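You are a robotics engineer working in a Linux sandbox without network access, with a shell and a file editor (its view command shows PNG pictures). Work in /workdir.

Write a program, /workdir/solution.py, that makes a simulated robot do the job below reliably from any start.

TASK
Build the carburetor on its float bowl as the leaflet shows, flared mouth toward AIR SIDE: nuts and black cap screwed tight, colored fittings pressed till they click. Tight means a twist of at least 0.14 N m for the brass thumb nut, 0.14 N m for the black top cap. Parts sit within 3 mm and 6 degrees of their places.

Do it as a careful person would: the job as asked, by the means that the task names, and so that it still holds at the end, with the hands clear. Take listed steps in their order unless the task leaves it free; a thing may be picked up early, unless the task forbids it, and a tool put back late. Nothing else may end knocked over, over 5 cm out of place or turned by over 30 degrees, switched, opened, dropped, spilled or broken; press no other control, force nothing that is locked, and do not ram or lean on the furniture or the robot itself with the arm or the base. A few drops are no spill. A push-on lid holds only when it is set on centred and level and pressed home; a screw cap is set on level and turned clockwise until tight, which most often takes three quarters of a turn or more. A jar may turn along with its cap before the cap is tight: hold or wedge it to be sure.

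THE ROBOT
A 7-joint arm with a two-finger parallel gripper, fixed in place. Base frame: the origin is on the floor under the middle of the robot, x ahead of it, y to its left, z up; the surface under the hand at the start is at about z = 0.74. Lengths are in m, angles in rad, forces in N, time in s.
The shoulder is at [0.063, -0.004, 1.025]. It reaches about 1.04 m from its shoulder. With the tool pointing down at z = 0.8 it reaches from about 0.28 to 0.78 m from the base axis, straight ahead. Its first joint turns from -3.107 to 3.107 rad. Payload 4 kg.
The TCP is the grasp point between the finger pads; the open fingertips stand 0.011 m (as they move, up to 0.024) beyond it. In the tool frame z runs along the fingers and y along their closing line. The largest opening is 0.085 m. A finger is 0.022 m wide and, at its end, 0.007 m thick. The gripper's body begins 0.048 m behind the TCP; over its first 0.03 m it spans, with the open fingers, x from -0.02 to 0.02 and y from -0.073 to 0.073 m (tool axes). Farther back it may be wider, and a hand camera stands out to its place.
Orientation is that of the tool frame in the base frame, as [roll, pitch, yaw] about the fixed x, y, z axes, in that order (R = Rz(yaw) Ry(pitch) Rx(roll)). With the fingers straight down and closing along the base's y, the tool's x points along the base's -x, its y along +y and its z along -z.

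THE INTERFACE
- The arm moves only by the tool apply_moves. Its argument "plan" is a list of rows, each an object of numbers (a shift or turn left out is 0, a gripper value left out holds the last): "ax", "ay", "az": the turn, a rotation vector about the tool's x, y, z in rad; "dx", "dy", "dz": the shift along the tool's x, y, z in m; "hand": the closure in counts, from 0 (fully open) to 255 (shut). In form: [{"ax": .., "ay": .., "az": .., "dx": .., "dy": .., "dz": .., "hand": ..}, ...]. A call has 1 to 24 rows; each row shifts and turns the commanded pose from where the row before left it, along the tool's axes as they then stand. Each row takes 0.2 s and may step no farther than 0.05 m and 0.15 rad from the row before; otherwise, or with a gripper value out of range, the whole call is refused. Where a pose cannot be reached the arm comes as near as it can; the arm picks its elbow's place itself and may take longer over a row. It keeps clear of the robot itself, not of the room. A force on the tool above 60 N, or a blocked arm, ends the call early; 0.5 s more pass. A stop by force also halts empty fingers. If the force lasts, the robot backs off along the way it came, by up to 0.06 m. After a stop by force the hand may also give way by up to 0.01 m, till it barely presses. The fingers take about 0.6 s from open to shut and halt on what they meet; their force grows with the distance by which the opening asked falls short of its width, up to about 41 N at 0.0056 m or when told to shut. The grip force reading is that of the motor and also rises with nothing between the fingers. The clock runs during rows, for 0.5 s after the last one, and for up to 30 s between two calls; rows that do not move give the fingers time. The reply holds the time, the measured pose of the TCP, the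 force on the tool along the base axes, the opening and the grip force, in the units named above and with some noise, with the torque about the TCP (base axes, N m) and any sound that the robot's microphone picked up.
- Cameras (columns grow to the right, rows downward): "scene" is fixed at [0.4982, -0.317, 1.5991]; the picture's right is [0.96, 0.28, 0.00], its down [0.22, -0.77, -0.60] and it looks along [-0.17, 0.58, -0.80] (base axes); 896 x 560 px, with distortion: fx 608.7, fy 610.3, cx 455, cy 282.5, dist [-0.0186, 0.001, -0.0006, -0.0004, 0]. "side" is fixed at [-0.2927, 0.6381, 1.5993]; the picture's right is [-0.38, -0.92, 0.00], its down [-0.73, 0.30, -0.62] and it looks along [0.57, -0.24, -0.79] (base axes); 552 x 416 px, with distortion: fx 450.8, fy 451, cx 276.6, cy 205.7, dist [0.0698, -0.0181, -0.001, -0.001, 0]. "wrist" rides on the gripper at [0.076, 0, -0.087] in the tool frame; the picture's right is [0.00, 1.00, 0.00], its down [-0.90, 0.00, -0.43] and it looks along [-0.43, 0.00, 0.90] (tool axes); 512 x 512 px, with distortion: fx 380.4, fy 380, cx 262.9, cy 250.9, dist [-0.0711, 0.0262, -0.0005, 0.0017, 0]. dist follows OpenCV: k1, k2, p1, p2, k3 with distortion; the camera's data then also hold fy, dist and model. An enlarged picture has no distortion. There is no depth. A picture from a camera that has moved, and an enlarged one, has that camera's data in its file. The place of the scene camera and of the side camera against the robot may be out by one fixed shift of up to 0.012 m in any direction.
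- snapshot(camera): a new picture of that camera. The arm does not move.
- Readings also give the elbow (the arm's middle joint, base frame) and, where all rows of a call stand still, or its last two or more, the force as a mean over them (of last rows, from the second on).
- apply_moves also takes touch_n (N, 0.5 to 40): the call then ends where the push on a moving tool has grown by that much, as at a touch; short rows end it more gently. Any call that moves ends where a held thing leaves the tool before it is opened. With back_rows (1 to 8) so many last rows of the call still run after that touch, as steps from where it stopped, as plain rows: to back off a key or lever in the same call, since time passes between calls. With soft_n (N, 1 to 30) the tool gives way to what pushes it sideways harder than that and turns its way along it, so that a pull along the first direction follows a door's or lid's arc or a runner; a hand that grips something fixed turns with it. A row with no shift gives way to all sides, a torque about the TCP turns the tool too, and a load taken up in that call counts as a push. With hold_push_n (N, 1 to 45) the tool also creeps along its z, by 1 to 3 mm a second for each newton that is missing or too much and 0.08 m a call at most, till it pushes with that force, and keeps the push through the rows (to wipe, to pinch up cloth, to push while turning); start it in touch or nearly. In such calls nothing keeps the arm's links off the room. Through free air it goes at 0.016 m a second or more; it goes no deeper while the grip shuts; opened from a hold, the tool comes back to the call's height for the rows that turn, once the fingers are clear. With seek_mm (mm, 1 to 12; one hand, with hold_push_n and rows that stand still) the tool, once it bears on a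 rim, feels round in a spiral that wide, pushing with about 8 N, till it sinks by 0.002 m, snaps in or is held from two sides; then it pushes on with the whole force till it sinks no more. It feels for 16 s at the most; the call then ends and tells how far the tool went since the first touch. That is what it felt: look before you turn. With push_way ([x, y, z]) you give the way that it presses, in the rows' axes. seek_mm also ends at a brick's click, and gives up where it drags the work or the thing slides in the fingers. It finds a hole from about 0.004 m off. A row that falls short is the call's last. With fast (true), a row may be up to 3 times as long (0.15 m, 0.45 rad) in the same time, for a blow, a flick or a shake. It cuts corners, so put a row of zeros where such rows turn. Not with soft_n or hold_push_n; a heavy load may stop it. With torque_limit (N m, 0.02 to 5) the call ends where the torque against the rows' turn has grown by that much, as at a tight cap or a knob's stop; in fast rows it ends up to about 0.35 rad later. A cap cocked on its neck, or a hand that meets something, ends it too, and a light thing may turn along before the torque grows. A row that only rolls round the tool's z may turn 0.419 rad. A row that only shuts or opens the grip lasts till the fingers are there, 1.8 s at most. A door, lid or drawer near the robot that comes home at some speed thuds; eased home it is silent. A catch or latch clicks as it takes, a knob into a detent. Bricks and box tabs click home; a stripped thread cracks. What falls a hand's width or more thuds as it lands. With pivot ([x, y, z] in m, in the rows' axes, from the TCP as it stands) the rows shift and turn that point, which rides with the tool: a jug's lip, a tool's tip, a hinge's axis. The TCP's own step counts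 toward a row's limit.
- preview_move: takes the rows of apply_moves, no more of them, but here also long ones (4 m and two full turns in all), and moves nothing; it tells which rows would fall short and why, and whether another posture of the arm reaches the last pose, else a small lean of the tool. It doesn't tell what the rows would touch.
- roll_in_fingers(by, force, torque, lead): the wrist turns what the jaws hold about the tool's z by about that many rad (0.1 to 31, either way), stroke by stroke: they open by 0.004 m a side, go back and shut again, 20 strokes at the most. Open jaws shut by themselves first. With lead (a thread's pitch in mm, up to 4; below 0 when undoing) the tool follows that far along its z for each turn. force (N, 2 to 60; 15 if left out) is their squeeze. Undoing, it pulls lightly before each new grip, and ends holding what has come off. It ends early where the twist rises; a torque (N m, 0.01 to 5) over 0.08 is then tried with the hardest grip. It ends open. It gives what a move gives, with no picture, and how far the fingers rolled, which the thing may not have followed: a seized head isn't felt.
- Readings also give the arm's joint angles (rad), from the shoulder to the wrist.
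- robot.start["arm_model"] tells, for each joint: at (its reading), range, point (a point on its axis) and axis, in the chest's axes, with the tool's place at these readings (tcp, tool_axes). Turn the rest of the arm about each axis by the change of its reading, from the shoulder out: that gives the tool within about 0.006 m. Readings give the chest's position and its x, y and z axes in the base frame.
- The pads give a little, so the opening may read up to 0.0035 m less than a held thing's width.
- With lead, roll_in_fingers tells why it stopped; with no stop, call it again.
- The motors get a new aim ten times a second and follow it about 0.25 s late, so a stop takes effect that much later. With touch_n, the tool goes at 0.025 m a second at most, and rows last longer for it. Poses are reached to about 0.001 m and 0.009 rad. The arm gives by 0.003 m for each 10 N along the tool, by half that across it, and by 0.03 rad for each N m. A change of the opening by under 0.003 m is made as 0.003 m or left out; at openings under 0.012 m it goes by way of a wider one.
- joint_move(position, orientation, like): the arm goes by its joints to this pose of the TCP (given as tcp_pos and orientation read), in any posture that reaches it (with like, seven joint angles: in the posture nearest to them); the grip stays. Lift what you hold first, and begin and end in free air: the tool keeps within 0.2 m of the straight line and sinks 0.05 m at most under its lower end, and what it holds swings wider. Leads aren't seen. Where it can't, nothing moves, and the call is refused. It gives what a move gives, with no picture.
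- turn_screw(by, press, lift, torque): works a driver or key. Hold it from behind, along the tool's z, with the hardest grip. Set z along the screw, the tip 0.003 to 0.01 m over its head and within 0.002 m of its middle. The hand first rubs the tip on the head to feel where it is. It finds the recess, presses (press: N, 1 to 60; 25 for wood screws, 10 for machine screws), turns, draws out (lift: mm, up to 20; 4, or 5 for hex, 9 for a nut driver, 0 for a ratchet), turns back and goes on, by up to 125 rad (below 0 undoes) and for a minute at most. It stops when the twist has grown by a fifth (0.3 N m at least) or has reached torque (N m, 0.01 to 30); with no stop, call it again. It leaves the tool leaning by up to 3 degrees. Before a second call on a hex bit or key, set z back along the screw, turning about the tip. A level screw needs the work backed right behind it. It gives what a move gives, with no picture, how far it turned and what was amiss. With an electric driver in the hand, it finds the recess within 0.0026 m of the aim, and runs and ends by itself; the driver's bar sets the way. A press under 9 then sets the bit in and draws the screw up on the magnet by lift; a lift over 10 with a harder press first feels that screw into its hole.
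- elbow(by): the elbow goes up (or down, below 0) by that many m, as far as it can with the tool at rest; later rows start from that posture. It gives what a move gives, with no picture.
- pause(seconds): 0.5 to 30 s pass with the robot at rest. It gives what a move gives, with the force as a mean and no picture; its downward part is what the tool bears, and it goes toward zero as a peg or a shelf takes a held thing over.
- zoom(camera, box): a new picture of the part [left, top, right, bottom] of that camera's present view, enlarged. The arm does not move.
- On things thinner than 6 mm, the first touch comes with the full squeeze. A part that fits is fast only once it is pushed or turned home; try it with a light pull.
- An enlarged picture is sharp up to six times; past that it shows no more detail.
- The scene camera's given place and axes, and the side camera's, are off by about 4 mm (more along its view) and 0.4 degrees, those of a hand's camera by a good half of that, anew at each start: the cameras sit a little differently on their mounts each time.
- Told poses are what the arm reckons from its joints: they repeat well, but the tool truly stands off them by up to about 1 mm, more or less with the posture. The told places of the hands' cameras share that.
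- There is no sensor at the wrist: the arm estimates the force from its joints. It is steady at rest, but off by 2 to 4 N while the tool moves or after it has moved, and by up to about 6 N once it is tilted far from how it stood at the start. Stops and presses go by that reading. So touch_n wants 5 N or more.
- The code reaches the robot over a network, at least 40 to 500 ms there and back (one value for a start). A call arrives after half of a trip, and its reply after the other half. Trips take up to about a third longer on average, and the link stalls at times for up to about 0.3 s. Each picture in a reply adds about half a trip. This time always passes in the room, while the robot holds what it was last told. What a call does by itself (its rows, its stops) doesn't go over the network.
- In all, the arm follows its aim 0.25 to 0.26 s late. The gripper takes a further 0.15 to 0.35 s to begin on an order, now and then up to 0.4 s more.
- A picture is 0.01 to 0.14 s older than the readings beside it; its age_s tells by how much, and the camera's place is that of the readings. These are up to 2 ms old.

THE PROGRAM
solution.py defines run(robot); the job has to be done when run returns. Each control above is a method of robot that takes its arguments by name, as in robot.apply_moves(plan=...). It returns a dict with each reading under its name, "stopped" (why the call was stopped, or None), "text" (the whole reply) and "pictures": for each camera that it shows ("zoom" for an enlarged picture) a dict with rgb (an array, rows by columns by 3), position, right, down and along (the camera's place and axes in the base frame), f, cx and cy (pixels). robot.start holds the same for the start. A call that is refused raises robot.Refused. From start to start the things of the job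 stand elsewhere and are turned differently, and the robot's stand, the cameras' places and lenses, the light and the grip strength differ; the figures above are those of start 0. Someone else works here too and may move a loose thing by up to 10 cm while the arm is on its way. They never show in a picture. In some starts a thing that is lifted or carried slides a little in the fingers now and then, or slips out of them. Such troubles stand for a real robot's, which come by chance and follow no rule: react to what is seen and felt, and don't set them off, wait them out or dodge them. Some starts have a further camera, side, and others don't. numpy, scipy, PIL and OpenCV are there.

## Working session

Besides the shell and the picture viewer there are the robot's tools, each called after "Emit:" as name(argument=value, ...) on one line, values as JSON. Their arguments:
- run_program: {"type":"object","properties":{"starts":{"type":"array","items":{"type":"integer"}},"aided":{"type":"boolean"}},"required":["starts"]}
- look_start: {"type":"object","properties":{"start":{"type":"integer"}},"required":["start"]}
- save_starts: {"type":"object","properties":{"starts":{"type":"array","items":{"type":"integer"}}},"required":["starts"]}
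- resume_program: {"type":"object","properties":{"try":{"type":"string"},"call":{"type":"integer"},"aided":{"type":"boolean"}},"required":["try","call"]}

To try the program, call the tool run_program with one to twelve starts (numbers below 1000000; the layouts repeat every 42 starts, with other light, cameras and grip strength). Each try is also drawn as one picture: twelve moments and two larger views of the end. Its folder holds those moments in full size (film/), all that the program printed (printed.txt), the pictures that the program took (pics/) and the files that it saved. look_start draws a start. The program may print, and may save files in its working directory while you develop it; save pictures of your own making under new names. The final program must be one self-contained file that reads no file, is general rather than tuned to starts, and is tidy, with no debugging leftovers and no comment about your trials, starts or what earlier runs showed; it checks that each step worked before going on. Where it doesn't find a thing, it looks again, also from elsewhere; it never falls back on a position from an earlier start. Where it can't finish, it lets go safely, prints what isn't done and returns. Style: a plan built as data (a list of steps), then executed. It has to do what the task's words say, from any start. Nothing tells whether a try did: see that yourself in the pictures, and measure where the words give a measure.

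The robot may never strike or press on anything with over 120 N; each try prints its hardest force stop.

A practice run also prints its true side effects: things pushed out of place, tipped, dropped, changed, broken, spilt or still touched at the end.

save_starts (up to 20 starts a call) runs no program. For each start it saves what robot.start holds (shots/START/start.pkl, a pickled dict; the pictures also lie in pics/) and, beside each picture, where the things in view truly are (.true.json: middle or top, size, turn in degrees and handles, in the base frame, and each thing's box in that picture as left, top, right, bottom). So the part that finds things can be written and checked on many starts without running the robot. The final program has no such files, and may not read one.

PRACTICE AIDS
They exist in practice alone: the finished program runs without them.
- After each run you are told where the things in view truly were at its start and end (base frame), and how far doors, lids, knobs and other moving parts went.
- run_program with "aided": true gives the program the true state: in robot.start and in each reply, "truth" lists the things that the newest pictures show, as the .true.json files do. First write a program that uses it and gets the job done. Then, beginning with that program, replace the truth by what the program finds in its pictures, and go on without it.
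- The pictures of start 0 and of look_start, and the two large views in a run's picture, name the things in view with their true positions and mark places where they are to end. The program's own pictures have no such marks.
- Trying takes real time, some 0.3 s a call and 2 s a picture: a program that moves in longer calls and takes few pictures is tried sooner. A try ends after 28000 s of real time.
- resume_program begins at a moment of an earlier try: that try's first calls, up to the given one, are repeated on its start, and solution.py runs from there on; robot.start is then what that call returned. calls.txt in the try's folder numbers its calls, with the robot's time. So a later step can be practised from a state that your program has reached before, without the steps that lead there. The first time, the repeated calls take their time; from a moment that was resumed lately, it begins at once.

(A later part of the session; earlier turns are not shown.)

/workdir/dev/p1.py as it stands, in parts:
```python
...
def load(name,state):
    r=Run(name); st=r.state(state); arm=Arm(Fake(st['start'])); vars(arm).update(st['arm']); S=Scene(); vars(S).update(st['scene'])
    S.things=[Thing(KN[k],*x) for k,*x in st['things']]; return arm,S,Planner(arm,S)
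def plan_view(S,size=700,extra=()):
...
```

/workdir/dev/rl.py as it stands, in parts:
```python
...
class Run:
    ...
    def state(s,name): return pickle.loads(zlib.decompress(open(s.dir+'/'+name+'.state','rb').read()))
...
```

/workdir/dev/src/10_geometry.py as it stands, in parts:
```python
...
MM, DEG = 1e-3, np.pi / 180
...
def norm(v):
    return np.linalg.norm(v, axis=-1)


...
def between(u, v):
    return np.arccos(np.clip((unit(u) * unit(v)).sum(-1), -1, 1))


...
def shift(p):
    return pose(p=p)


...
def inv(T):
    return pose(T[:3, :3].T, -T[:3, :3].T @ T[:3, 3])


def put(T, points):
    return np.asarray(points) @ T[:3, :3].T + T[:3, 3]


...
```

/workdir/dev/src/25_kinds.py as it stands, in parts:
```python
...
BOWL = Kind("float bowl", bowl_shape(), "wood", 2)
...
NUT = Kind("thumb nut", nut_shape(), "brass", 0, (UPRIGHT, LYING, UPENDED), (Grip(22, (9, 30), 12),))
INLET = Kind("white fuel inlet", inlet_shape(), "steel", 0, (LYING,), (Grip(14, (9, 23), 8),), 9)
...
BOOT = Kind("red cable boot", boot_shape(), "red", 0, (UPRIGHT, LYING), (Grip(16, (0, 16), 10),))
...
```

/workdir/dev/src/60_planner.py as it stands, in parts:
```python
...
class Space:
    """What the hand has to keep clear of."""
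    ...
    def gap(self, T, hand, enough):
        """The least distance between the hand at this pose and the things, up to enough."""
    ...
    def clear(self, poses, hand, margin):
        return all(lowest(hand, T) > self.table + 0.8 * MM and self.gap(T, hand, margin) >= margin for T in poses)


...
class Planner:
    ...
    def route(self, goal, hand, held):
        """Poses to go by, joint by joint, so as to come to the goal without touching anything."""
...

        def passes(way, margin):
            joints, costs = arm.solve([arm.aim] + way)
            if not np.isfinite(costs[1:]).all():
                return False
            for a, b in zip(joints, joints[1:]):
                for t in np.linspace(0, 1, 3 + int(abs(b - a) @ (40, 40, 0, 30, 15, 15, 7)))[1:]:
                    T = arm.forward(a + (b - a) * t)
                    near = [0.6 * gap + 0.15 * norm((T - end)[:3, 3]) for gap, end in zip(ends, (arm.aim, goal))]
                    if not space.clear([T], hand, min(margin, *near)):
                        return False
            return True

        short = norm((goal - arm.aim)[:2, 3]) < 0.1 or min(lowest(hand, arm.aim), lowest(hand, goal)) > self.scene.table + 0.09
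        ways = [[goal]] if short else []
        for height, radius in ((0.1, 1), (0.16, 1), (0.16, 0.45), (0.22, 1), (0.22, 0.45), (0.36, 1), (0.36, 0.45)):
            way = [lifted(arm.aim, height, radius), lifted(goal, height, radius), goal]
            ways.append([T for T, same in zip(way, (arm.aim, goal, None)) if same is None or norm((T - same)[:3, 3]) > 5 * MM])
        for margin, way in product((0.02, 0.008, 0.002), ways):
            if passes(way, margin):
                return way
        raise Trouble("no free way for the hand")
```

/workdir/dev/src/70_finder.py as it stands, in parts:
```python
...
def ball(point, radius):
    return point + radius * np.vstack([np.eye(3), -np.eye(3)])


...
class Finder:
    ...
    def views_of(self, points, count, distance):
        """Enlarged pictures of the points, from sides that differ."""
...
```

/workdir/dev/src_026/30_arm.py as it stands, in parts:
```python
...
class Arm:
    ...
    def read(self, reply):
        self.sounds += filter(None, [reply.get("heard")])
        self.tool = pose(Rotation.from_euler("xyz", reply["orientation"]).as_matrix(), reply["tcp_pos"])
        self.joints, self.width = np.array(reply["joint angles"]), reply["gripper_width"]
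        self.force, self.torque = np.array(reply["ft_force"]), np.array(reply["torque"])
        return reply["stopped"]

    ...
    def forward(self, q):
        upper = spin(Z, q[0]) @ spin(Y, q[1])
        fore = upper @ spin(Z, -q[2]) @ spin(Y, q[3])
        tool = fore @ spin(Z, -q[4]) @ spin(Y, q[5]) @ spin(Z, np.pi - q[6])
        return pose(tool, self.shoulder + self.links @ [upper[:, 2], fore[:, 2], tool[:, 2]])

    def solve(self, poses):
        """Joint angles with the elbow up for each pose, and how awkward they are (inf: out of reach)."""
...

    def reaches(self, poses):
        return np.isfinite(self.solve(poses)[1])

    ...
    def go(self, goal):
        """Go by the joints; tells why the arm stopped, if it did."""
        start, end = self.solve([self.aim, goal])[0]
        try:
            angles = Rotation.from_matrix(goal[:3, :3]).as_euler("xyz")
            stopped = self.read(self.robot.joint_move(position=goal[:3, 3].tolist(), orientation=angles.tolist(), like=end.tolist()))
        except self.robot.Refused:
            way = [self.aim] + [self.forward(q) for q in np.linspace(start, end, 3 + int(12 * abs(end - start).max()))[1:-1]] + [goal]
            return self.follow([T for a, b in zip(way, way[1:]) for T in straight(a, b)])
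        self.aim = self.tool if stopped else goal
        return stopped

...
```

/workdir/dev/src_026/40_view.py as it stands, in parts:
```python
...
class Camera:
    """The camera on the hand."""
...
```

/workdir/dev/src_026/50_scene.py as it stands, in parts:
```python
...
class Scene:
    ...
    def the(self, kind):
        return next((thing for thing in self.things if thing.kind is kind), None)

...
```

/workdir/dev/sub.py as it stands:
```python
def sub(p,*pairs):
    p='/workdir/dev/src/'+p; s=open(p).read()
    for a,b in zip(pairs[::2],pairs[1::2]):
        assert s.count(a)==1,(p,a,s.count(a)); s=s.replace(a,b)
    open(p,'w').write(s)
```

```bash
cd /workdir; cat dev/s2.py; echo -----; cat dev/s3.py; echo -----; cat dev/mk.py; echo ----; cat dev/br.sh; ls dev dev/exp; nproc; ls runs | tail -40
```

```text
"survey views of a run, with the truth"
import sys,time; exec(open('/workdir/dev/p1.py').read().split("if __name__")[0])
def truth_of(s):
    seen={}
    for f in glob.glob(f'/workdir/shots/{s}/pics/*.true.json'):
        j=json.load(open(f))
        for t in (j if isinstance(j,list) else j.get('things',[])): seen[(t['name'],tuple(t['centre']))]=t
    return list(seen.values())
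def short(n): return 'topcap' if 'top cap' in n else 'vent' if 'vent' in n else 'choke' if 'choke' in n else n.split()[-1]
def survey_views(name):
    r=Run(name); st=r.state('step00'); arm,S,P=load(name,'step00'); views=[]
    for f in sorted(glob.glob(r.dir+'/pics/*_wrist.png'))[1:10]:
        j=json.load(open(f[:-3]+'json')); j['rgb']=cv2.imread(f)[:,:,::-1].copy(); v=View(j)
        v.pose=v.told@twist(st['cam']['error']); v.tool=v.told@inv(st['cam']['told']); v.blind|=v.draw(hand_shape(.085),v.tool)>0; v.tone=st['cam']['tone']; views.append(v)
    S.things=[t for t in S.things if not t.loose and t.kind is not CRADLE]
    return S,views,truth_of(int(name.split('start')[1]))
def who(t,truth):
    x=min(truth,key=lambda x:norm((t.middle-x['centre'])[:2])); return short(x['name']) if norm((t.middle-x['centre'])[:2])<.025 else '-'
if __name__=='__main__':
  for name in sys.argv[1:]:
    S,views,truth=survey_views(name); t0=time.time(); out={}
    for kind in SEARCH_ORDER:
        c=S.spot(kind,views,S.things); out[kind.name]=[(t.pose,t.score,who(t,truth)) for t in c]
    pickle.dump(out,open('/workdir/dev/cand_%s.pkl'%name,'wb')); print(name,'%.0fs'%(time.time()-t0),flush=True)
-----
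import pickle,glob,numpy as np
def short(n): return 'topcap' if 'top cap' in n else 'vent' if 'vent' in n else 'choke' if 'choke' in n else n.split()[-1]
rows={}
for f in sorted(glob.glob('cand_*.pkl')):
    d=pickle.load(open(f,'rb')); s=f.split('start')[1][:-4]
    for k,c in d.items():
        k=short(k); n=2 if k in('nut','float') else 1; true=[]
        for T,sc,w in c:
            if w==k and all(np.linalg.norm(T[:3,3]-U[:3,3])>.045 for U,_ in true): true.append((T,sc))
        t=true[n-1][1] if len(true)>=n else 0
        bad=max([(sc,w) for T,sc,w in c if w!=k],default=(0,''))
        rows.setdefault(k,[]).append((t,bad,s))
for k,r in rows.items():
    print(k,'true',' '.join('%d'%(100*x) for x in sorted(t for t,_,_ in r)))
    print('    close:',' '.join('%s:%d/%d%s'%(s,100*t,100*b[0],b[1]) for t,b,s in r if b[0]>t-.06))
-----
"mk.py [-r RUN STEP] [-l LAST] [-x extra.py]"
import sys,glob,base64,pickle,zlib
a=sys.argv[1:]; src=''.join(open(f).read() for f in sorted(glob.glob('/workdir/dev/src/*.py')))
state,first,last='',0,99
if '-r' in a:
    i=a.index('-r'); run=glob.glob('/workdir/runs/%s*'%a[i+1])[0]; first=int(a[i+2]) if a[i+2].isdigit() else 0; raw=open(run+('/step%02d.state'%first if a[i+2].isdigit() else '/%s.state'%a[i+2]),'rb').read(); state=base64.b64encode(raw).decode()
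    print(run,'call',pickle.loads(zlib.decompress(raw))['n'])
if '-l' in a: last=int(a[a.index('-l')+1])
extra=open(a[a.index('-x')+1]).read() if '-x' in a else ''
open('/workdir/solution.py','w').write(src+'\n'+extra+open('/workdir/dev/dbg.py').read()+'SKIP = [%s]\n'%(a[a.index('-s')+1] if '-s' in a else '')+'FIRST, LAST, STATE = %d, %d, %r\n'%(first,last,state))
----
#!/bin/bash
# brief log
awk '/^# (grasp|over|check|trouble|truth|twist|variant)|^==|^Traceback|Error|^cpu/{print}' $1/log.txt | cut -c1-${2:-110} | awk '/^# (over|twist)/{printf "%s ", $3; next} {print}'
dev:
a.png
b.png
base0.py
bowlfit.pkl
br.sh
c1.py
cand_026_start1.pkl
cand_026_start10.pkl
cand_026_start11.pkl
cand_026_start13.pkl
cand_026_start14.pkl
cand_026_start2.pkl
cand_026_start3.pkl
cand_026_start4.pkl
cand_026_start5.pkl
cand_026_start6.pkl
cand_026_start8.pkl
cand_026_start9.pkl
cand_030_start12.pkl
cand_030_start15.pkl
cand_030_start16.pkl
cand_030_start17.pkl
cand_030_start18.pkl
cand_030_start19.pkl
cand_030_start20.pkl
cand_030_start21.pkl
cand_030_start22.pkl
cand_030_start26.pkl
cand_030_start27.pkl
cand_030_start7.pkl
colours.pkl
d1.py
d2.py
d3.py
d4.py
d5.py
dbg.py
dims.py
exp
g1.py
g2.py
g3.py
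g4.py
h1.py
h2.py
kin0.py
lib.py
mk.py
mont.py
o1.txt
o2.txt
ortho.py
ov.py
p1.py
p2.py
p3.py
rl.py
s1.py
s2.py
s3.py
sheet.py
sheet0.png
sheet1.png
sheet2.png
slips.py
src
src_026
sub.py
t1.py
t2.py
t3.py
t4.py
tri.py
truth.py
tw.py
v1.py
vis0.py

dev/exp:
data1.py
grip1.py
model1.py
model2.py
mv1.py
nut1.py
nut2.py
nut3.py
nut4.py
nut5.py
rel1.py
sq1.py
step1.py
step2.py
2
016_start0
017_start0
018_start0
019_start0
020_start0
021_start0
022_start0
023_start0
024_start1
024_start2
024_start3
024_start4
025_start0
026_start1
026_start10
026_start11
026_start13
026_start14
026_start2
026_start3
026_start4
026_start5
026_start6
026_start8
026_start9
027_start2
028_start9
029_start2
030_start12
030_start15
030_start16
030_start17
030_start18
030_start19
030_start20
030_start21
030_start22
030_start26
030_start27
030_start7
```

```bash
cd /workdir/dev; python3 s3.py; cat dbg.py; cat p1.py
```

```text
gasket true 63 63 63 66 66 66 67 67 68 68 68 68 68 69 69 69 70 71 71 71 71 72 72 72
    close: 
body true 75 75 78 80 80 81 82 82 82 82 83 84 84 85 85 85 86 86 88 88 89 89 89 90
    close: 
topcap true 60 72 75 79 79 80 80 80 81 81 82 82 82 83 83 83 83 84 84 85 85 86 88 89
    close: 10:80/75float 2:83/77float 4:72/70float 18:79/73float 22:60/72float 26:75/71float
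float true 78 78 81 82 82 82 83 84 84 84 84 85 85 85 86 86 86 86 87 87 88 89 89 89
    close: 
boot true 62 68 70 73 75 75 77 77 78 79 80 81 81 81 82 82 82 83 83 83 84 85 85 88
    close: 
choke true 69 73 74 76 76 76 76 77 77 78 78 78 78 78 78 79 79 79 80 80 80 81 81 82
    close: 
inlet true 67 71 72 73 73 73 74 74 75 76 76 77 77 77 77 78 78 79 79 81 81 81 81 81
    close: 1:71/67- 2:73/68- 12:67/64- 21:72/69-
nut true 74 74 79 79 79 82 84 85 85 85 85 86 86 87 88 88 88 88 89 89 89 90 90 90
    close: 18:74/70vent 27:74/69vent
vent true 82 83 84 85 85 86 86 86 87 87 87 87 87 87 87 88 88 89 89 90 90 91 91 92
    close: 
needle true 54 56 58 59 61 63 64 64 64 64 65 65 65 65 65 66 66 67 68 69 70 71 72 73
    close: 
spring true 68 69 70 72 72 73 74 74 74 74 76 77 77 78 78 79 80 81 82 82 83 84 84 85
    close: 1:72/70- 10:74/76- 11:74/76- 13:68/79- 4:72/80- 5:82/77- 8:77/73- 9:74/72- 12:78/73- 15:84/82- 16:73/77- 17:76/72- 18:79/76- 19:77/76- 21:70/68- 26:69/72float
slide true 0 84 86 88 89 89 90 90 90 90 90 91 91 91 91 91 91 91 92 92 93 93 93 94
    close: 19:84/83boot 22:0/72- 7:89/85nut


# ======== development harness
import pickle, base64, zlib, traceback, os, time
np.set_printoptions(precision=1, suppress=True, linewidth=200)
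LOG = open('log.txt', 'w')
def log(*a): print(*a, file=LOG, flush=True)
KN = {k.name: k for k in list(globals().values()) if isinstance(k, Kind)}
SN = {id(k.shape): k.name.split()[-1] if k is not CAP else 'topcap' for k in KN.values()}
class Tap:
    def __init__(s, robot, start=None, n=0): s.r = robot; s.start = start or robot.start; s.Refused = robot.Refused; s.n = n; s.truth = []; s.pics = 0
    def __getattr__(s, name):
        def call(**kw):
            t0 = time.time()
            try: r = getattr(s.r, name)(**kw)
            except s.Refused as e: log('  - %s REFUSED %s' % (name, str(e)[:150]), np.array(kw.get('like', [])), BB.arm.joints); raise
            s.n += 1; w = WALL.setdefault(name, [0, 0, 0]); w[0] += 1; w[1] += time.time() - t0; w[2] += len(r.get('pictures') or ())
            if r.get('truth'): s.truth = r['truth']
            if name in ('zoom', 'snapshot'): return r
            o = {k: v for k, v in kw.items() if k not in ('plan', 'position', 'orientation', 'like')}
            if 'plan' in kw: o['n'] = len(kw['plan']); o.update({'hand': kw['plan'][0]['hand']} if 'hand' in kw['plan'][0] else {})
            extra = {k: v for k, v in r.items() if k not in KNOWN and not k.startswith('stopped')}
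            log('  %d %s %s z=%.1f F=%s tz=%.3f w=%.1f g=%.0f %s %s' % (s.n, name[:5], o, (r['tcp_pos'][2] - .74) * 1000, np.array(r['ft_force']), r['torque'][2], r['gripper_width'] * 1000, r['grasp_force'], (r['stopped'] or '').replace('the force on the tool changed by as much as was asked','TOUCH').split('; the commanded')[0][:140], extra or ''))
            return r
        return call
KNOWN = {'stopped', 'text', 'time', 'tcp_pos', 'orientation', 'ft_force', 'torque', 'gripper_width', 'grasp_force', 'joint angles', 'elbow', 'pictures', 'truth', 'chest position', 'chest axes', 'mean force', "joints allow a turn about the tool's z of"}
_fit, _look, _spot = fit, Camera.look, Scene.spot
FITS = []; WALL = {}; T0 = time.time()
def look(self, *a, **k):
    v = _look(self, *a, **k); v.n = TAP.n; v.truth = TAP.truth; return v
Camera.look = look
def fit(shape, T, views, *a, **k):
    R, m = _fit(shape, T, views, *a, **k)
    FITS.append((TAP.n, SN.get(id(shape)), T, R, float(m), [(getattr(v, 'n', -1), v.pose) for v in views])); return R, m
import re
Finder.note = lambda self, *w: log('#', re.sub(r'np.float\d+\(([^)]*)\)', r'\1', ' '.join('%.2f' % x if isinstance(x, (float, np.floating)) else str(x) for x in w)))
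def save(b, name):
    st = dict(n=TAP.n, held=b.held and b.scene.things.index(b.held), things=[(t.kind.name, t.pose, t.score, t.loose) for t in b.scene.things], scene={k: v for k, v in vars(b.scene).items() if k != 'things'},
              cam={k: v for k, v in vars(b.camera).items() if k not in ('arm', 'first')}, arm={k: v for k, v in vars(b.arm).items() if k not in ('robot', 'reply')},
              own={k: v for k, v in vars(b).items() if k not in ('robot', 'arm', 'scene', 'camera', 'planner', 'held') and isinstance(v, (int, float, str, np.ndarray, np.floating, type(None)))},
              start={k: ({c: {q: (x[:, :, :] * 0 if q == 'rgb' else x) for q, x in p.items()} for c, p in v.items()} if k == 'pictures' else v) for k, v in TAP.start.items() if k != 'truth'})
    open(name + '.state', 'wb').write(zlib.compress(pickle.dumps(st)))
def tell(b, kind):
    B = b.scene.the(BOWL).pose
    for t in TAP.truth:
        if t['name'].split()[-1] == kind.name.split()[-1] and norm(np.array(t['centre']) - B[:3, 3]) < .2:
            log('# truth', t['name'], put(inv(B), t['centre'])[:2] / MM, 'z', [round((z - .74) * 1000) for z in t['foot_top_z']], 'tilt', t['tilt'], *(['yaw %.1f' % ((t['yaw'] - heading_of(B[:3, 0]) / DEG + 90) % 180 - 90)] if kind.sides else []))
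_do, _survey = Builder.do, Builder.survey
def do(self, step, *a, **k):
    n = PLAN.index(step)
    if n < FIRST or n in SKIP: return
    log('==', n, step.name, 'call', TAP.n, 'cpu %.0f' % time.process_time(), 'wall %.0f' % (time.time() - T0)); save(self, 'step%02d' % n)
    if n > LAST: raise SystemError('end of test')
    try: return _do(self, step, *a, **k)
    finally: tell(self, step.kind)
def survey(self):
    global BB; BB = self
    if not STATE:
        _survey(self); B = inv(self.scene.the(BOWL).pose)
        log('error', self.camera.error * 1000, 'table %.4f' % self.scene.table, 'clutter', len(self.scene.clutter))
        for t in self.scene.things: log('thing', t.kind.name, '%.2f' % t.score, put(B, t.middle) / MM, 'up %.1f' % t.pose[2, 2], '%.0f' % (heading_of((B @ t.pose)[:3, 0]) / DEG))
        return
    st = ST; self.scene.things = [Thing(KN[k], *r) for k, *r in st['things']]
    vars(self.scene).update(st['scene']); vars(self.camera).update(st['cam']); vars(self.arm).update(st['arm']); vars(self).update(st['own'])
    self.held = None if st.get('held') is None else self.scene.things[st['held']]
    if 'experiment' in globals(): experiment(self); raise SystemError
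Builder.do, Builder.survey = do, survey
_mh = Builder.measure_hold
def measure_hold(self, view):
    _mh(self, view); p = self.held
    c = [t for t in view.truth if t['name'].split()[-1] == p.kind.name.split()[-1] and norm(np.array(t['centre']) - p.middle) < .04]
    if c:
        m = (p.corners.min(0) + p.corners.max(0)) / 2; e = (m - c[0]['centre']) / MM
        log('#   err', e, 'tilt %.0f/%.0f' % (between(p.pose[:3, 2], Z) / DEG, c[0]['tilt']), '!!' if norm(e) > 2.5 else '')
Builder.measure_hold = measure_hold
_line_up = Builder.line_up
def line_up(self, place):
    r = _line_up(self, place); self.seat_ = r[0]; save(self, 'line%d' % TAP.n); return r
Builder.line_up = line_up
_run = run
def run(robot):
    global TAP, ST
    ST = pickle.loads(zlib.decompress(base64.b64decode(STATE))) if STATE else None
    TAP = Tap(robot, ST and ST['start'], ST['n'] if ST else 0)
    try: _run(TAP)
    except SystemError: pass
    except Exception: log(traceback.format_exc()); print(traceback.format_exc()[-300:])
    pickle.dump(FITS, open('fits.pkl', 'wb')); log('cpu %.0f' % time.process_time(), 'calls', TAP.n, 'wall %.0f' % (time.time() - T0), {k: np.round(v) for k, v in WALL.items()})
"p1.py RUN STATE: plan view of a saved state"
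import sys; exec(open('/workdir/dev/rl.py').read())
class Fake:
    def __init__(s,st): s.start=st
def load(name,state):
    r=Run(name); st=r.state(state); arm=Arm(Fake(st['start'])); vars(arm).update(st['arm']); S=Scene(); vars(S).update(st['scene'])
    S.things=[Thing(KN[k],*x) for k,*x in st['things']]; return arm,S,Planner(arm,S)
def plan_view(S,size=700,extra=()):
    im=np.full((size,size,3),255,np.uint8); B=inv(S.the(BOWL).pose); k=size/1.3
    px=lambda p:(put(B,p)[...,:2]*(k,-k)+(size/2,size*.55)).astype(int)
    cv2.polylines(im,[cv2.convexHull(px(S.top).astype(np.int32))],True,(0,150,0))
    for p,z in zip(px(S.clutter),S.clutter[:,2]): cv2.circle(im,tuple(map(int,p)),2,(0,0,255) if z>S.table+.03 else (0,200,255),-1)
    for t in S.things:
        for p in px(put(t.pose,t.kind.shape.skin))[::2]: cv2.circle(im,tuple(map(int,p)),0,(120,0,0) if t.loose else (130,130,130),-1)
        if t.loose: cv2.putText(im,t.kind.name.split()[-1],tuple(map(int,px(t.middle)+6)),0,.4,(0,0,0))
    cv2.circle(im,tuple(map(int,px(np.zeros(3)))),8,(0,0,0),2)
    return im
if __name__=='__main__':
    ims=[plan_view(load(*a.split(':'))[1]) for a in sys.argv[1:]]
    cv2.imwrite('/workdir/dev/a.png',np.hstack(ims))
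```

```bash
cd /workdir/runs/030_start21; ls | head -50; grep -n -B6 -A6 "blocked" log.txt | cut -c1-260; head -c 600 calls.txt
```

```text
calls.txt
film
film.png
fits.pkl
line1031.state
line1051.state
line130.state
line155.state
line185.state
line209.state
line231.state
line391.state
line413.state
line587.state
line60.state
line621.state
line642.state
line678.state
line714.state
line870.state
line89.state
line909.state
line936.state
line956.state
log.txt
pics
printed.txt
solution.py
step00.state
step01.state
step02.state
step03.state
step04.state
step05.state
step06.state
step07.state
step08.state
step09.state
step10.state
step11.state
step12.state
step13.state
1150-  1005 apply {'n': 1, 'hand': 88} z=158.8 F=[-0.7  0.   0.3] tz=0.130 w=54.8 g=0  
1151-  1006 apply {'n': 6} z=204.2 F=[-0.2  0.3 -0.4] tz=0.030 w=54.8 g=0  
1152-# check 0.92 [-1.  -0.3  0.8 -0.   0.1 -0. ]
1153-# truth black top cap [-0.1 -0.5] z [124, 159] tilt 0
1154-# truth yellow vent cap [ -0.4 -38.5] z [106, 131] tilt 0
1155-== 13 red boot on the cap call 1007 cpu 117 wall 2217
1156:  1008 joint {} z=170.3 F=[ 4.5 -0.8  0.1] tz=-0.090 w=56.0 g=2 the arm was blocked (hand on something outside) {'stops so far': 1}
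1157:# trouble the arm was stopped: the arm was blocked (hand on something outside); the commanded pose is now the measured one
1158-  1009 apply {'n': 5} z=213.4 F=[-0.5 -0.3 -0.2] tz=0.080 w=55.7 g=0  {'stops so far': 1}
1159-  1010 joint {} z=118.0 F=[ 0.  -0.6  0.1] tz=0.190 w=55.7 g=0  {'stops so far': 1}
1160-  1011 joint {} z=102.3 F=[-0.1 -0.2 -0.5] tz=0.160 w=55.7 g=0  {'stops so far': 1}
1161-  1013 joint {} z=98.7 F=[ 0.1 -1.4  0.4] tz=0.210 w=55.7 g=0  {'stops so far': 1}
1162-# examine red cable boot [(0.83, 0.95, 0.0), (0.13, 0.22, 1.0), (0.84, 0.96, 0.0), (0.27, 0.35, 0.0), (0.32, 0.42, -0.0)]
1163-# grasp (16, -90, 16.0, 4, 0) 0
1 1.3 s apply_moves
2 9.1 s joint_move
3 9.4 s snapshot
4 11.4 s joint_move
5 11.8 s snapshot
6 14.1 s joint_move
7 14.4 s snapshot
8 16.6 s joint_move
9 16.9 s snapshot
10 19.3 s joint_move
11 19.6 s snapshot
12 22.3 s joint_move
13 22.7 s snapshot
14 25.2 s joint_move
15 25.5 s snapshot
16 27.7 s joint_move
17 27.9 s snapshot
18 30.3 s joint_move
19 30.6 s snapshot
20 31.2 s snapshot
21 31.6 s snapshot
22 34.7 s joint_move
23 37.2 s joint_move
24 38.9 s joint_move
25 39.5 s zoom
26 48.7 s joint_move
27 48.9 s zoom
28 61.7 s joint_move
29 62.0 s zoom
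30 63.3 s joint_move
31 72.0 s joint_move
```

```bash
cd /workdir; ls runs/030_start21/pics | tail -30; sed -n 1,60p dev/rl.py; grep -c . runs/030_start21/calls.txt; sed -n 1005,1012p runs/030_start21/calls.txt
```

```text
950_zoom.json
950_zoom.png
952_zoom.json
952_zoom.png
955_zoom.json
955_zoom.png
958_zoom.json
958_zoom.png
962_zoom.json
962_zoom.png
966_zoom.json
966_zoom.png
968_zoom.json
968_zoom.png
973_zoom.json
973_zoom.png
977_zoom.json
977_zoom.png
979_zoom.json
979_zoom.png
983_zoom.json
983_zoom.png
986_zoom.json
986_zoom.png
990_zoom.json
990_zoom.png
994_zoom.json
994_zoom.png
996_zoom.json
996_zoom.png
"load a run: views by Tap number"
import glob,pickle,json,zlib,numpy as np,cv2,os,re
exec(''.join(open(f).read() for f in sorted(glob.glob('/workdir/dev/src/*.py'))))
np.set_printoptions(precision=2,suppress=True,linewidth=200)
KN = {k.name: k for k in list(globals().values()) if isinstance(k, Kind)}
class Run:
    def __init__(s,name):
        s.dir=glob.glob('/workdir/runs/%s*'%name)[0]; s.fits=pickle.load(open(s.dir+'/fits.pkl','rb'))
        s.js={f:json.load(open(f)) for f in glob.glob(s.dir+'/pics/*.json') if 'true' not in f and ('zoom' in f or 'wrist' in f)}
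        s.poses={n:P for f in s.fits for n,P in f[5]}
        calls=[l.split() for l in open(s.dir+'/calls.txt') if l[0].isdigit()]
        txt=open(s.dir+'/log.txt').read(); logged={int(x) for x in re.findall(r'^  (\d+) ',txt,re.M)}; last=int(re.findall(r'calls (\d+)',txt)[-1])
        s.shots=[n for n in range(min(logged),last+1) if n not in logged]
        s.files=sorted(glob.glob(s.dir+'/pics/*.png'),key=lambda f:int(os.path.basename(f).split('_')[0]))
        s.files=[f for f in s.files if not os.path.basename(f).startswith('000')]; s.files=s.files[-len(s.shots):]
    def file(s,n): return s.files[s.shots.index(n)-len(s.shots)]
    def view(s,n):
        f=s.file(n); j=json.load(open(f[:-3]+'json')); j['rgb']=cv2.imread(f)[:,:,::-1].copy(); v=View(j)
        if n in s.poses: v.pose=s.poses[n]
        return v
    def state(s,name): return pickle.loads(zlib.decompress(open(s.dir+'/'+name+'.state','rb').read()))
def overlay(v,shape,T,col=(0,255,255)):
    im=v.rgb[:,:,::-1].copy(); sp,_=shape.edges(put(inv(T),v.pose[:3,3]))
    for p in v.pixels(put(T,sp)): cv2.circle(im,tuple(np.round(p*16).astype(int).tolist()),24,col,-1,cv2.LINE_AA,4)
    return im
1069
1005 2084.8 s apply_moves
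1006 2086.8 s apply_moves
1007 2087.1 s zoom
1008 2091.2 s joint_move
1009 2092.9 s apply_moves
1010 2095.0 s joint_move
1011 2096.2 s joint_move
1012 2096.5 s zoom
```

```bash
cd /workdir; cat > dev/b1.py <<'EOF'
exec(open('/workdir/dev/p1.py').read().split("if __name__")[0])
name='030_start21'
arm,S,P=load(name,'step13'); r=Run(name); st=r.state('step13')
class F(Finder):
    def __init__(s): pass
    def travel(s,goal): s.goal=goal; raise SystemError
f=F(); f.arm,f.scene,f.planner,f.held=arm,S,P,None
f.camera=Camera.__new__(Camera); vars(f.camera).update(st['cam']); f.camera.arm=arm
boot=S.the(BOOT)
try: f.views_of(ball(boot.middle,BOOT.shape.reach+8*MM),2,.18+BOOT.shape.reach)
except SystemError: pass
hand=f.hand(); way=P.route(f.goal,hand,None); print(len(way))
B=inv(S.the(BOWL).pose); sp=Space(S)
q=arm.solve([arm.aim]+way)[0]; print(arm.joints,q)
for t in np.linspace(0,1,21):
    T=arm.forward(q[0]+(q[1]-q[0])*t)
    print('%.2f'%t,put(B,T[:3,3])/MM,'z %.0f'%((T[2,3]-.74)/MM),'gap %.1f'%(sp.gap(T,hand,.1)/MM),'lean %.0f'%(between(T[:3,2],-Z)/DEG))
for t in S.things: print(t.kind.name,put(B,t.middle)/MM)
cv2.imwrite('/workdir/dev/a.png',plan_view(S))
EOF
python3 dev/b1.py
```

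```text
2
[-0.77  0.91 -1.33  1.47  0.89  1.45  1.54] [[-0.13  0.52 -0.    1.5   0.    1.12  2.24]
 [-0.43  0.5  -0.    1.63 -0.    1.01  2.08]
 [-0.43  0.61 -0.    1.72 -0.    0.81  2.08]]
0.00 [ -1.91  -1.49 204.88] z 204 gap 35.1 lean 0
0.05 [  5.24  -3.7  203.58] z 203 gap 31.3 lean 0
0.10 [ 12.33  -6.01 202.29] z 201 gap 27.1 lean 0
0.15 [ 19.37  -8.44 201.  ] z 200 gap 23.7 lean 0
0.20 [ 26.35 -10.97 199.71] z 199 gap 22.1 lean 0
0.25 [ 33.28 -13.62 198.42] z 198 gap 22.5 lean 0
0.30 [ 40.14 -16.37 197.14] z 196 gap 25.1 lean 0
0.35 [ 46.95 -19.23 195.87] z 195 gap 27.2 lean 0
0.40 [ 53.69 -22.2  194.59] z 194 gap 27.4 lean 0
0.45 [ 60.36 -25.27 193.32] z 192 gap 29.2 lean 0
0.50 [ 66.97 -28.44 192.06] z 191 gap 32.6 lean 0
0.55 [ 73.51 -31.72 190.8 ] z 190 gap 37.2 lean 0
0.60 [ 79.98 -35.09 189.54] z 189 gap 42.6 lean 0
0.65 [ 86.38 -38.56 188.29] z 187 gap 48.6 lean 0
0.70 [ 92.71 -42.13 187.04] z 186 gap 55.0 lean 0
0.75 [ 98.96 -45.8  185.79] z 185 gap 61.6 lean 0
0.80 [105.13 -49.56 184.55] z 184 gap 68.4 lean 0
0.85 [111.23 -53.41 183.32] z 182 gap 75.4 lean 0
0.90 [117.24 -57.36 182.09] z 181 gap 80.0 lean 0
0.95 [123.18 -61.39 180.86] z 180 gap 82.3 lean 0
1.00 [129.03 -65.51 179.63] z 179 gap 85.3 lean 0
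float bowl [-0.  0. 37.]
leaflet stand [-267.37  193.26  134.  ]
rack [256.28  -2.11  14.57]
cradle [-345.35 -165.85    6.96]
red cable boot [138.07 -64.96   7.83]
float [-16.68  -0.01  36.01]
float [15.83 -0.23 36.1 ]
gasket [-0.05  0.33 53.51]
carburetor body [-0.73 -2.54 94.39]
thumb nut [-62.89   1.41  74.48]
thumb nut [65.05 -0.86 74.4 ]
white fuel inlet [ 27.13 -20.51 108.45]
blue choke plunger [ -0.61  35.59 119.34]
yellow vent cap [ -1.18 -38.54 118.93]
throttle slide [-0.73 -0.21 96.34]
jet needle [-0.67 -0.26 98.35]
slide spring [ -0.76  -0.57 131.4 ]
black top cap [ -0.58  -1.56 142.06]
```

```bash
cd /workdir; cat >> dev/b1.py <<'EOF'
print('real')
for t in np.linspace(0,1,11):
    T=arm.forward(arm.joints+(q[1]-arm.joints)*t)
    print('%.2f'%t,put(B,T[:3,3])/MM,'z %.0f'%((T[2,3]-.74)/MM),'gap %.1f'%(sp.gap(T,hand,.1)/MM),'lean %.0f'%(between(T[:3,2],-Z)/DEG))
for d in sorted(glob.glob('/workdir/runs/030_*')):
    out=[]
    for f in sorted(glob.glob(d+'/step*.state')):
        out.append(pickle.loads(zlib.decompress(open(f,'rb').read()))['arm']['joints'][2])
    print(d[-7:],np.array(out))
EOF
python3 dev/b1.py | sed -n '/real/,$p'
```

```text
real
0.00 [ -2.02   9.94 195.47] z 195 gap 21.3 lean 0
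0.10 [  0.74  -5.45 178.66] z 178 gap 8.3 lean 3
0.20 [  6.37 -19.83 165.48] z 165 gap 0.0 lean 6
0.30 [ 14.42 -32.63 155.85] z 155 gap 0.0 lean 8
0.40 [ 24.58 -43.44 149.61] z 149 gap 0.0 lean 10
0.50 [ 36.69 -52.03 146.61] z 146 gap 0.0 lean 10
0.60 [ 50.74 -58.31 146.77] z 146 gap 3.0 lean 10
0.70 [ 66.83 -62.38 150.05] z 149 gap 19.6 lean 9
0.80 [ 85.13 -64.56 156.52] z 156 gap 39.6 lean 7
0.90 [105.81 -65.37 166.33] z 165 gap 62.9 lean 4
1.00 [129.03 -65.51 179.63] z 179 gap 85.3 lean 0
start12 [-0.01 -0.   -0.03  0.03 -0.02 -0.45 -0.35 -0.01 -0.01 -0.03 -0.01 -0.04 -0.01 -0.85]
start15 [ 0.02 -0.05 -0.05  0.   -0.05  0.16 -0.26 -0.02 -0.02 -0.02 -0.02 -0.04  0.01 -0.73]
start16 [-0.01  0.05 -0.04  0.02  0.03 -0.86 -0.58  0.   -0.03  0.   -0.01 -0.02 -0.02  0.27]
start17 [-0.04  0.02 -0.02  0.04 -0.05  0.19  0.23 -0.02 -0.    0.   -0.01  0.    0.02 -0.99]
start18 [ 0.04  0.04  0.03  0.04  0.02 -0.11]
start19 [ 0.03  0.05  0.03  0.04  0.   -0.48]
start20 [ 0.01  0.03 -0.02  0.04  0.04 -0.21 -0.16 -0.04 -0.02 -0.02  0.03 -0.02 -0.01 -1.02]
start21 [-0.01  0.02 -0.04  0.03  0.03  0.37  0.17 -0.03  0.    0.01 -0.    0.01 -0.   -1.33]
start22 [-0.04  0.05]
start26 [-0.06 -0.04 -0.01  0.02 -0.06  0.15 -0.73 -0.04 -0.01 -0.02 -0.02 -0.03 -0.02 -0.8 ]
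start27 [-0.01  0.02  0.01 -0.01 -0.05 -0.25 -0.72  0.01  0.01 -0.04 -0.03 -0.02 -0.03  0.48]
_start7 [-0.02  0.03  0.03 -0.04  0.04  0.47  0.46 -0.04 -0.03 -0.04 -0.01  0.    0.01 -1.21]
```

```bash
cd /workdir; cat dev/sub.py; python3 - <<'EOF'
import sys; sys.path.insert(0,'dev')
from sub import sub
sub('30_arm.py','''    def reaches(self, poses):''','''    def swing(self, way):
        """The tool's poses as the arm goes by its joints from where it is through these poses."""
        joints, poses = np.vstack([self.joints, self.solve(way)[0]]), []
        error = (self.aim - self.forward(self.joints))[:3, 3]
        for a, b in zip(joints, joints[1:]):
            shares = np.linspace(0, 1, 3 + int(abs(b - a) @ (40, 40, 20, 30, 15, 15, 7)))[1:]
            poses += [shift(error * (1 - t)) @ self.forward(a + (b - a) * t) for t in shares]
            error = np.zeros(3)
        return poses

    def reaches(self, poses):''',
'''        start, end = self.solve([self.aim, goal])[0]
        try:
            angles = Rotation.from_matrix(goal[:3, :3]).as_euler("xyz")
            stopped = self.read(self.robot.joint_move(position=goal[:3, 3].tolist(), orientation=angles.tolist(), like=end.tolist()))
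        except self.robot.Refused:
            way = [self.aim] + [self.forward(q) for q in np.linspace(start, end, 3 + int(12 * abs(end - start).max()))[1:-1]] + [goal]
''','''        angles, joints = Rotation.from_matrix(goal[:3, :3]).as_euler("xyz"), self.solve(goal)[0][0]
        try:
            stopped = self.read(self.robot.joint_move(position=goal[:3, 3].tolist(), orientation=angles.tolist(), like=joints.tolist()))
        except self.robot.Refused:
            way = [self.aim] + self.swing([goal])[1:-1:2] + [goal]
''')
sub('60_planner.py','''        def passes(way, margin):
            joints, costs = arm.solve([arm.aim] + way)
            if not np.isfinite(costs[1:]).all():
                return False
            for a, b in zip(joints, joints[1:]):
                for t in np.linspace(0, 1, 3 + int(abs(b - a) @ (40, 40, 0, 30, 15, 15, 7)))[1:]:
                    T = arm.forward(a + (b - a) * t)
                    near = [0.6 * gap + 0.15 * norm((T - end)[:3, 3]) for gap, end in zip(ends, (arm.aim, goal))]
                    if not space.clear([T], hand, min(margin, *near)):
                        return False
            return True
''','''        def passes(T, margin):
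            near = [0.6 * gap + 0.15 * norm((T - end)[:3, 3]) for gap, end in zip(ends, (arm.aim, goal))]
            return space.clear([T], hand, min(margin, *near))
''','''            if passes(way, margin):''','''            if arm.reaches(way).all() and all(passes(T, margin) for T in arm.swing(way)):''')
EOF
cat > dev/b2.py <<'EOF'
exec(open('/workdir/dev/p1.py').read().split("if __name__")[0])
class F(Finder):
    def __init__(s): pass
    def travel(s,goal): s.goal=goal; raise SystemError
for d in sorted(glob.glob('/workdir/runs/030_*')):
  for state,kind in (('step05',NUT),('step06',INLET),('step13',BOOT)):
    if not os.path.exists(d+'/'+state+'.state'): continue
    name=os.path.basename(d); arm,S,P=load(name,state); st=Run(name).state(state)
    f=F(); f.arm,f.scene,f.planner,f.held=arm,S,P,None
    f.camera=Camera.__new__(Camera); vars(f.camera).update(st['cam']); f.camera.arm=arm
    t=[t for t in S.things if t.kind is kind and t.loose][0]
    try: f.views_of(ball(t.middle,kind.shape.reach+8*MM),2,.18+kind.shape.reach)
    except SystemError: pass
    hand=f.hand(); sp=Space(S)
    try: way=P.route(f.goal,hand,None); print(name,state,'q3 %.2f'%arm.joints[2],len(way),'z %.0f'%((way[0][2,3]-arm.aim[2,3])/MM),'gap0 %.0f min %.0f'%(sp.gap(arm.aim,hand,.1)/MM,min(sp.gap(T,hand,.1) for T in arm.swing(way))/MM))
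    except Trouble as e: print(name,state,'q3 %.2f'%arm.joints[2],e)
EOF
python3 dev/b2.py
```

```text
def sub(p,*pairs):
    p='/workdir/dev/src/'+p; s=open(p).read()
    for a,b in zip(pairs[::2],pairs[1::2]):
        assert s.count(a)==1,(p,a,s.count(a)); s=s.replace(a,b)
    open(p,'w').write(s)
030_start12 step05 q3 -0.45 3 z 38 gap0 22 min 21
030_start12 step06 q3 -0.35 1 z -13 gap0 21 min 26
030_start12 step13 q3 -0.85 3 z 37 gap0 34 min 23
030_start15 step05 q3 0.16 2 z -22 gap0 23 min 25
030_start15 step06 q3 -0.26 3 z 39 gap0 23 min 21
030_start15 step13 q3 -0.73 3 z 0 gap0 34 min 24
030_start16 step05 q3 -0.86 2 z -22 gap0 30 min 22
030_start16 step06 q3 -0.58 1 z -19 gap0 27 min 28
030_start16 step13 q3 0.27 3 z 0 gap0 34 min 24
030_start17 step05 q3 0.19 2 z -23 gap0 21 min 28
030_start17 step06 q3 0.23 1 z -15 gap0 21 min 24
030_start17 step13 q3 -0.99 3 z 177 gap0 34 min 34
030_start18 step05 q3 -0.11 3 z 39 gap0 23 min 23
030_start19 step05 q3 -0.48 3 z 37 gap0 30 min 28
030_start20 step05 q3 -0.21 1 z -46 gap0 23 min 20
030_start20 step06 q3 -0.16 1 z -19 gap0 22 min 26
030_start20 step13 q3 -1.02 3 z 0 gap0 34 min 23
030_start21 step05 q3 0.37 2 z -20 gap0 19 min 26
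030_start21 step06 q3 0.17 3 z 38 gap0 22 min 22
030_start21 step13 q3 -1.33 3 z 175 gap0 35 min 22
030_start26 step05 q3 0.15 2 z -23 gap0 22 min 26
030_start26 step06 q3 -0.73 1 z -19 gap0 32 min 26
030_start26 step13 q3 -0.80 3 z 37 gap0 34 min 20
030_start27 step05 q3 -0.25 2 z -22 gap0 32 min 30
030_start27 step06 q3 -0.72 1 z -19 gap0 27 min 24
030_start27 step13 q3 0.48 3 z 0 gap0 34 min 30
030_start7 step05 q3 0.47 2 z -21 gap0 23 min 27
030_start7 step06 q3 0.46 1 z -15 gap0 21 min 24
030_start7 step13 q3 -1.21 3 z 176 gap0 34 min 27
```

```bash
cd /workdir; for s in 7 12 15 16 17 20 21 26 27; do echo -n "$s: "; sed -n '/^== 13/,$p' runs/030_start$s/log.txt | awk '/^# grasp/{printf "G%s%s ",$3,$4} /^# over/{printf "%s ", substr($3,1,4)} /^# check/{printf "chk%s ",$3}'; echo; done; sed -n '/^== 13/,$p' runs/030_start26/log.txt | sed -n '8,60p' | cut -c1-150
```

```text
7: G()0.01 0.25 G(16,-60, 4.26 chk0.91 
12: G()0.01 0.03 G(16,-60, 9.36 9.25 8.86 8.90 9.74 8.78 6.96 6.76 8.19 8.19 8.62 4.25 chk0.82 
15: G(16,-60, 8.09 7.94 7.55 7.45 9.25 8.44 7.53 7.31 7.30 5.76 chk0.89 
16: G(16,90, 0.27 G(16,-60, 9.49 4.70 chk0.91 
17: G(16,105, G(16,-45, 4.74 chk0.91 
20: G(16,-90, 0.49 G(16,-60, 8.97 8.82 5.24 chk0.88 
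21: G(16,-90, 0.50 G(16,-60, 7.86 5.72 chk0.85 
26: G()0.01 0.43 G(16,-60, 9.21 9.24 8.18 7.98 10.6 10.4 9.49 9.38 9.36 9.26 9.06 8.99 10.3 10.4 10.5 10.1 9.76 9.53 10.1 10.1 10.0 10.0 9.95 9.25 9.57 9.53 10.1 10.3 10.6 10.9 0.30 G(16,-60, 9.44 3.68 chk0.93 
27: G(16,90, 1.56 G(16,-60, 3.31 chk0.87 
# grasp () 0.01
  871 apply {'n': 1, 'hand': 135} z=141.3 F=[ 0.4 -1.1  3.6] tz=0.060 w=39.9 g=0  
  872 joint {} z=123.2 F=[ 0.6 -1.1  1.2] tz=-0.090 w=39.9 g=0  
  873 joint {} z=88.4 F=[ 0.9 -0.6  0.3] tz=-0.080 w=39.9 g=0  
# confirm 0.99 [-0.2  0.  -0. ]
  875 apply {'n': 2} z=64.4 F=[0.4 1.2 2.8] tz=-0.180 w=39.9 g=0  
  876 apply {'touch_n': 6, 'n': 14} z=26.3 F=[-1.4  0.5  1.3] tz=0.000 w=39.9 g=0  
# confirm 0.99 [-0.2  0.4 -0. ]
# off [ 0.2 -0.3 -0.6]
  878 apply {'n': 1, 'hand': 231} z=26.7 F=[-1.3  0.6  1.5] tz=0.000 w=28.8 g=47  
  879 apply {'n': 2} z=37.3 F=[ 1.6 -0.2 -0.3] tz=-0.310 w=28.8 g=46  
  880 apply {'n': 6} z=70.5 F=[ 0.4 -1.1  0.2] tz=-0.280 w=28.8 g=47  
# hold 0.97 [ 0.3  0.2  0.3 -0.2 -0.5  0.1]
#   err [-0.2 -0.1 -1.2] tilt 90/90 
  882 joint {} z=190.2 F=[ 0.8  1.  -0.9] tz=-0.360 w=28.8 g=46  
  883 joint {} z=189.8 F=[ 1.7 -1.6  1.4] tz=-0.160 w=28.8 g=47  
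  884 joint {} z=41.1 F=[ 0.1 -1.4  0.9] tz=-0.030 w=28.8 g=47  
# hold 0.97 [ 0.3  0.2  0.3 -0.2 -0.6  0.1]
#   err [-0.6  2.8 -1.4] tilt 90/90 !!
  886 apply {'n': 3} z=29.5 F=[-0.6 -1.8  2.9] tz=-0.010 w=28.8 g=47  
# hold 0.97 [ 0.3  0.2  0.3 -0.2 -0.6  0.1]
#   err [-0.9  2.7 -1. ] tilt 90/90 !!
  888 apply {'n': 1} z=28.8 F=[ 1.3 -1.   1.4] tz=-0.080 w=28.8 g=47  
  889 apply {'touch_n': 6, 'n': 3} z=26.7 F=[ 1.1 -1.4  4.7] tz=0.050 w=28.8 g=46  
# over 0.43
  890 apply {'n': 1, 'hand': 145} z=24.9 F=[ 0.9 -0.9  2.5] tz=0.090 w=37.2 g=0  
  891 apply {'n': 6} z=68.6 F=[-2.3 -0.3 -0.1] tz=0.040 w=37.2 g=0  
  892 joint {} z=96.5 F=[0.9 0.2 2.2] tz=-0.170 w=37.2 g=0  
  894 joint {} z=92.3 F=[ 0.5  0.1 -0.4] tz=-0.010 w=37.2 g=0  
# examine red cable boot [(0.88, 1.0, 0.0), (0.17, 0.28, 1.0), (0.87, 1.0, -0.0), (0.4, 0.53, 0.0), (0.41, 0.53, -0.0)]
# grasp (16, -60, 7.0, 0, 0) 0
  896 apply {'n': 1, 'hand': 174} z=92.5 F=[ 0.5  0.1 -0.4] tz=0.000 w=27.3 g=0  
  897 joint {} z=84.0 F=[-0.4 -3.2 -0.6] tz=-0.310 w=27.3 g=0  
# confirm 0.93 [ 0.1 -0.1 -0. ]
  899 apply {'n': 2} z=62.1 F=[-0.1 -2.4  0.8] tz=-0.100 w=27.3 g=0  
  900 apply {'touch_n': 6, 'n': 13} z=28.1 F=[ 1.3 -0.5  1.2] tz=-0.020 w=27.3 g=0  
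# confirm 0.86 [-0.1 -0.4 -0. ]
# off [ 1.2  0.3 -0.5]
  902 apply {'n': 1, 'hand': 231} z=28.2 F=[ 1.2 -0.5  1.3] tz=-0.030 w=16.0 g=41  
  903 apply {'n': 2} z=38.3 F=[ 0.9 -0.1 -0.5] tz=-0.130 w=16.0 g=41  
  904 apply {'n': 6} z=68.3 F=[-0.1  0.3 -0.6] tz=-0.120 w=16.0 g=40  
# hold 0.84 [ 0.1  0.4  0.  -0.1 -0.3 -0.1]
#   err [-0.7  1.4 -0.7] tilt 90/90 
  906 joint {} z=198.3 F=[-1.6  0.2 -1.4] tz=-0.240 w=16.0 g=40  
  907 joint {} z=192.3 F=[0.6 0.1 0. ] tz=-0.240 w=16.0 g=40  
  908 joint {} z=191.5 F=[-1.2  1.8  1.7] tz=-0.380 w=16.0 g=41  
# hold 1.00 [ 0.3  0.3 -0.1 -0.1 -0.5 -0.1]
#   err [ 0.6 -0.  -1.3] tilt 1/1 
# onto 0.49 [-0.2 -0.1 -0. ]
  910 apply {'n': 3} z=181.4 F=[-0.4  0.  -1.1] tz=-0.080 w=16.0 g=40  
# hold 0.97 [ 0.3  0.3 -0.1 -0.1 -0.5 -0.2]
#   err [ 0.4  0.7 -1.1] tilt 1/0 
# onto 0.60 [ 0.  -0.2  0. ]
```

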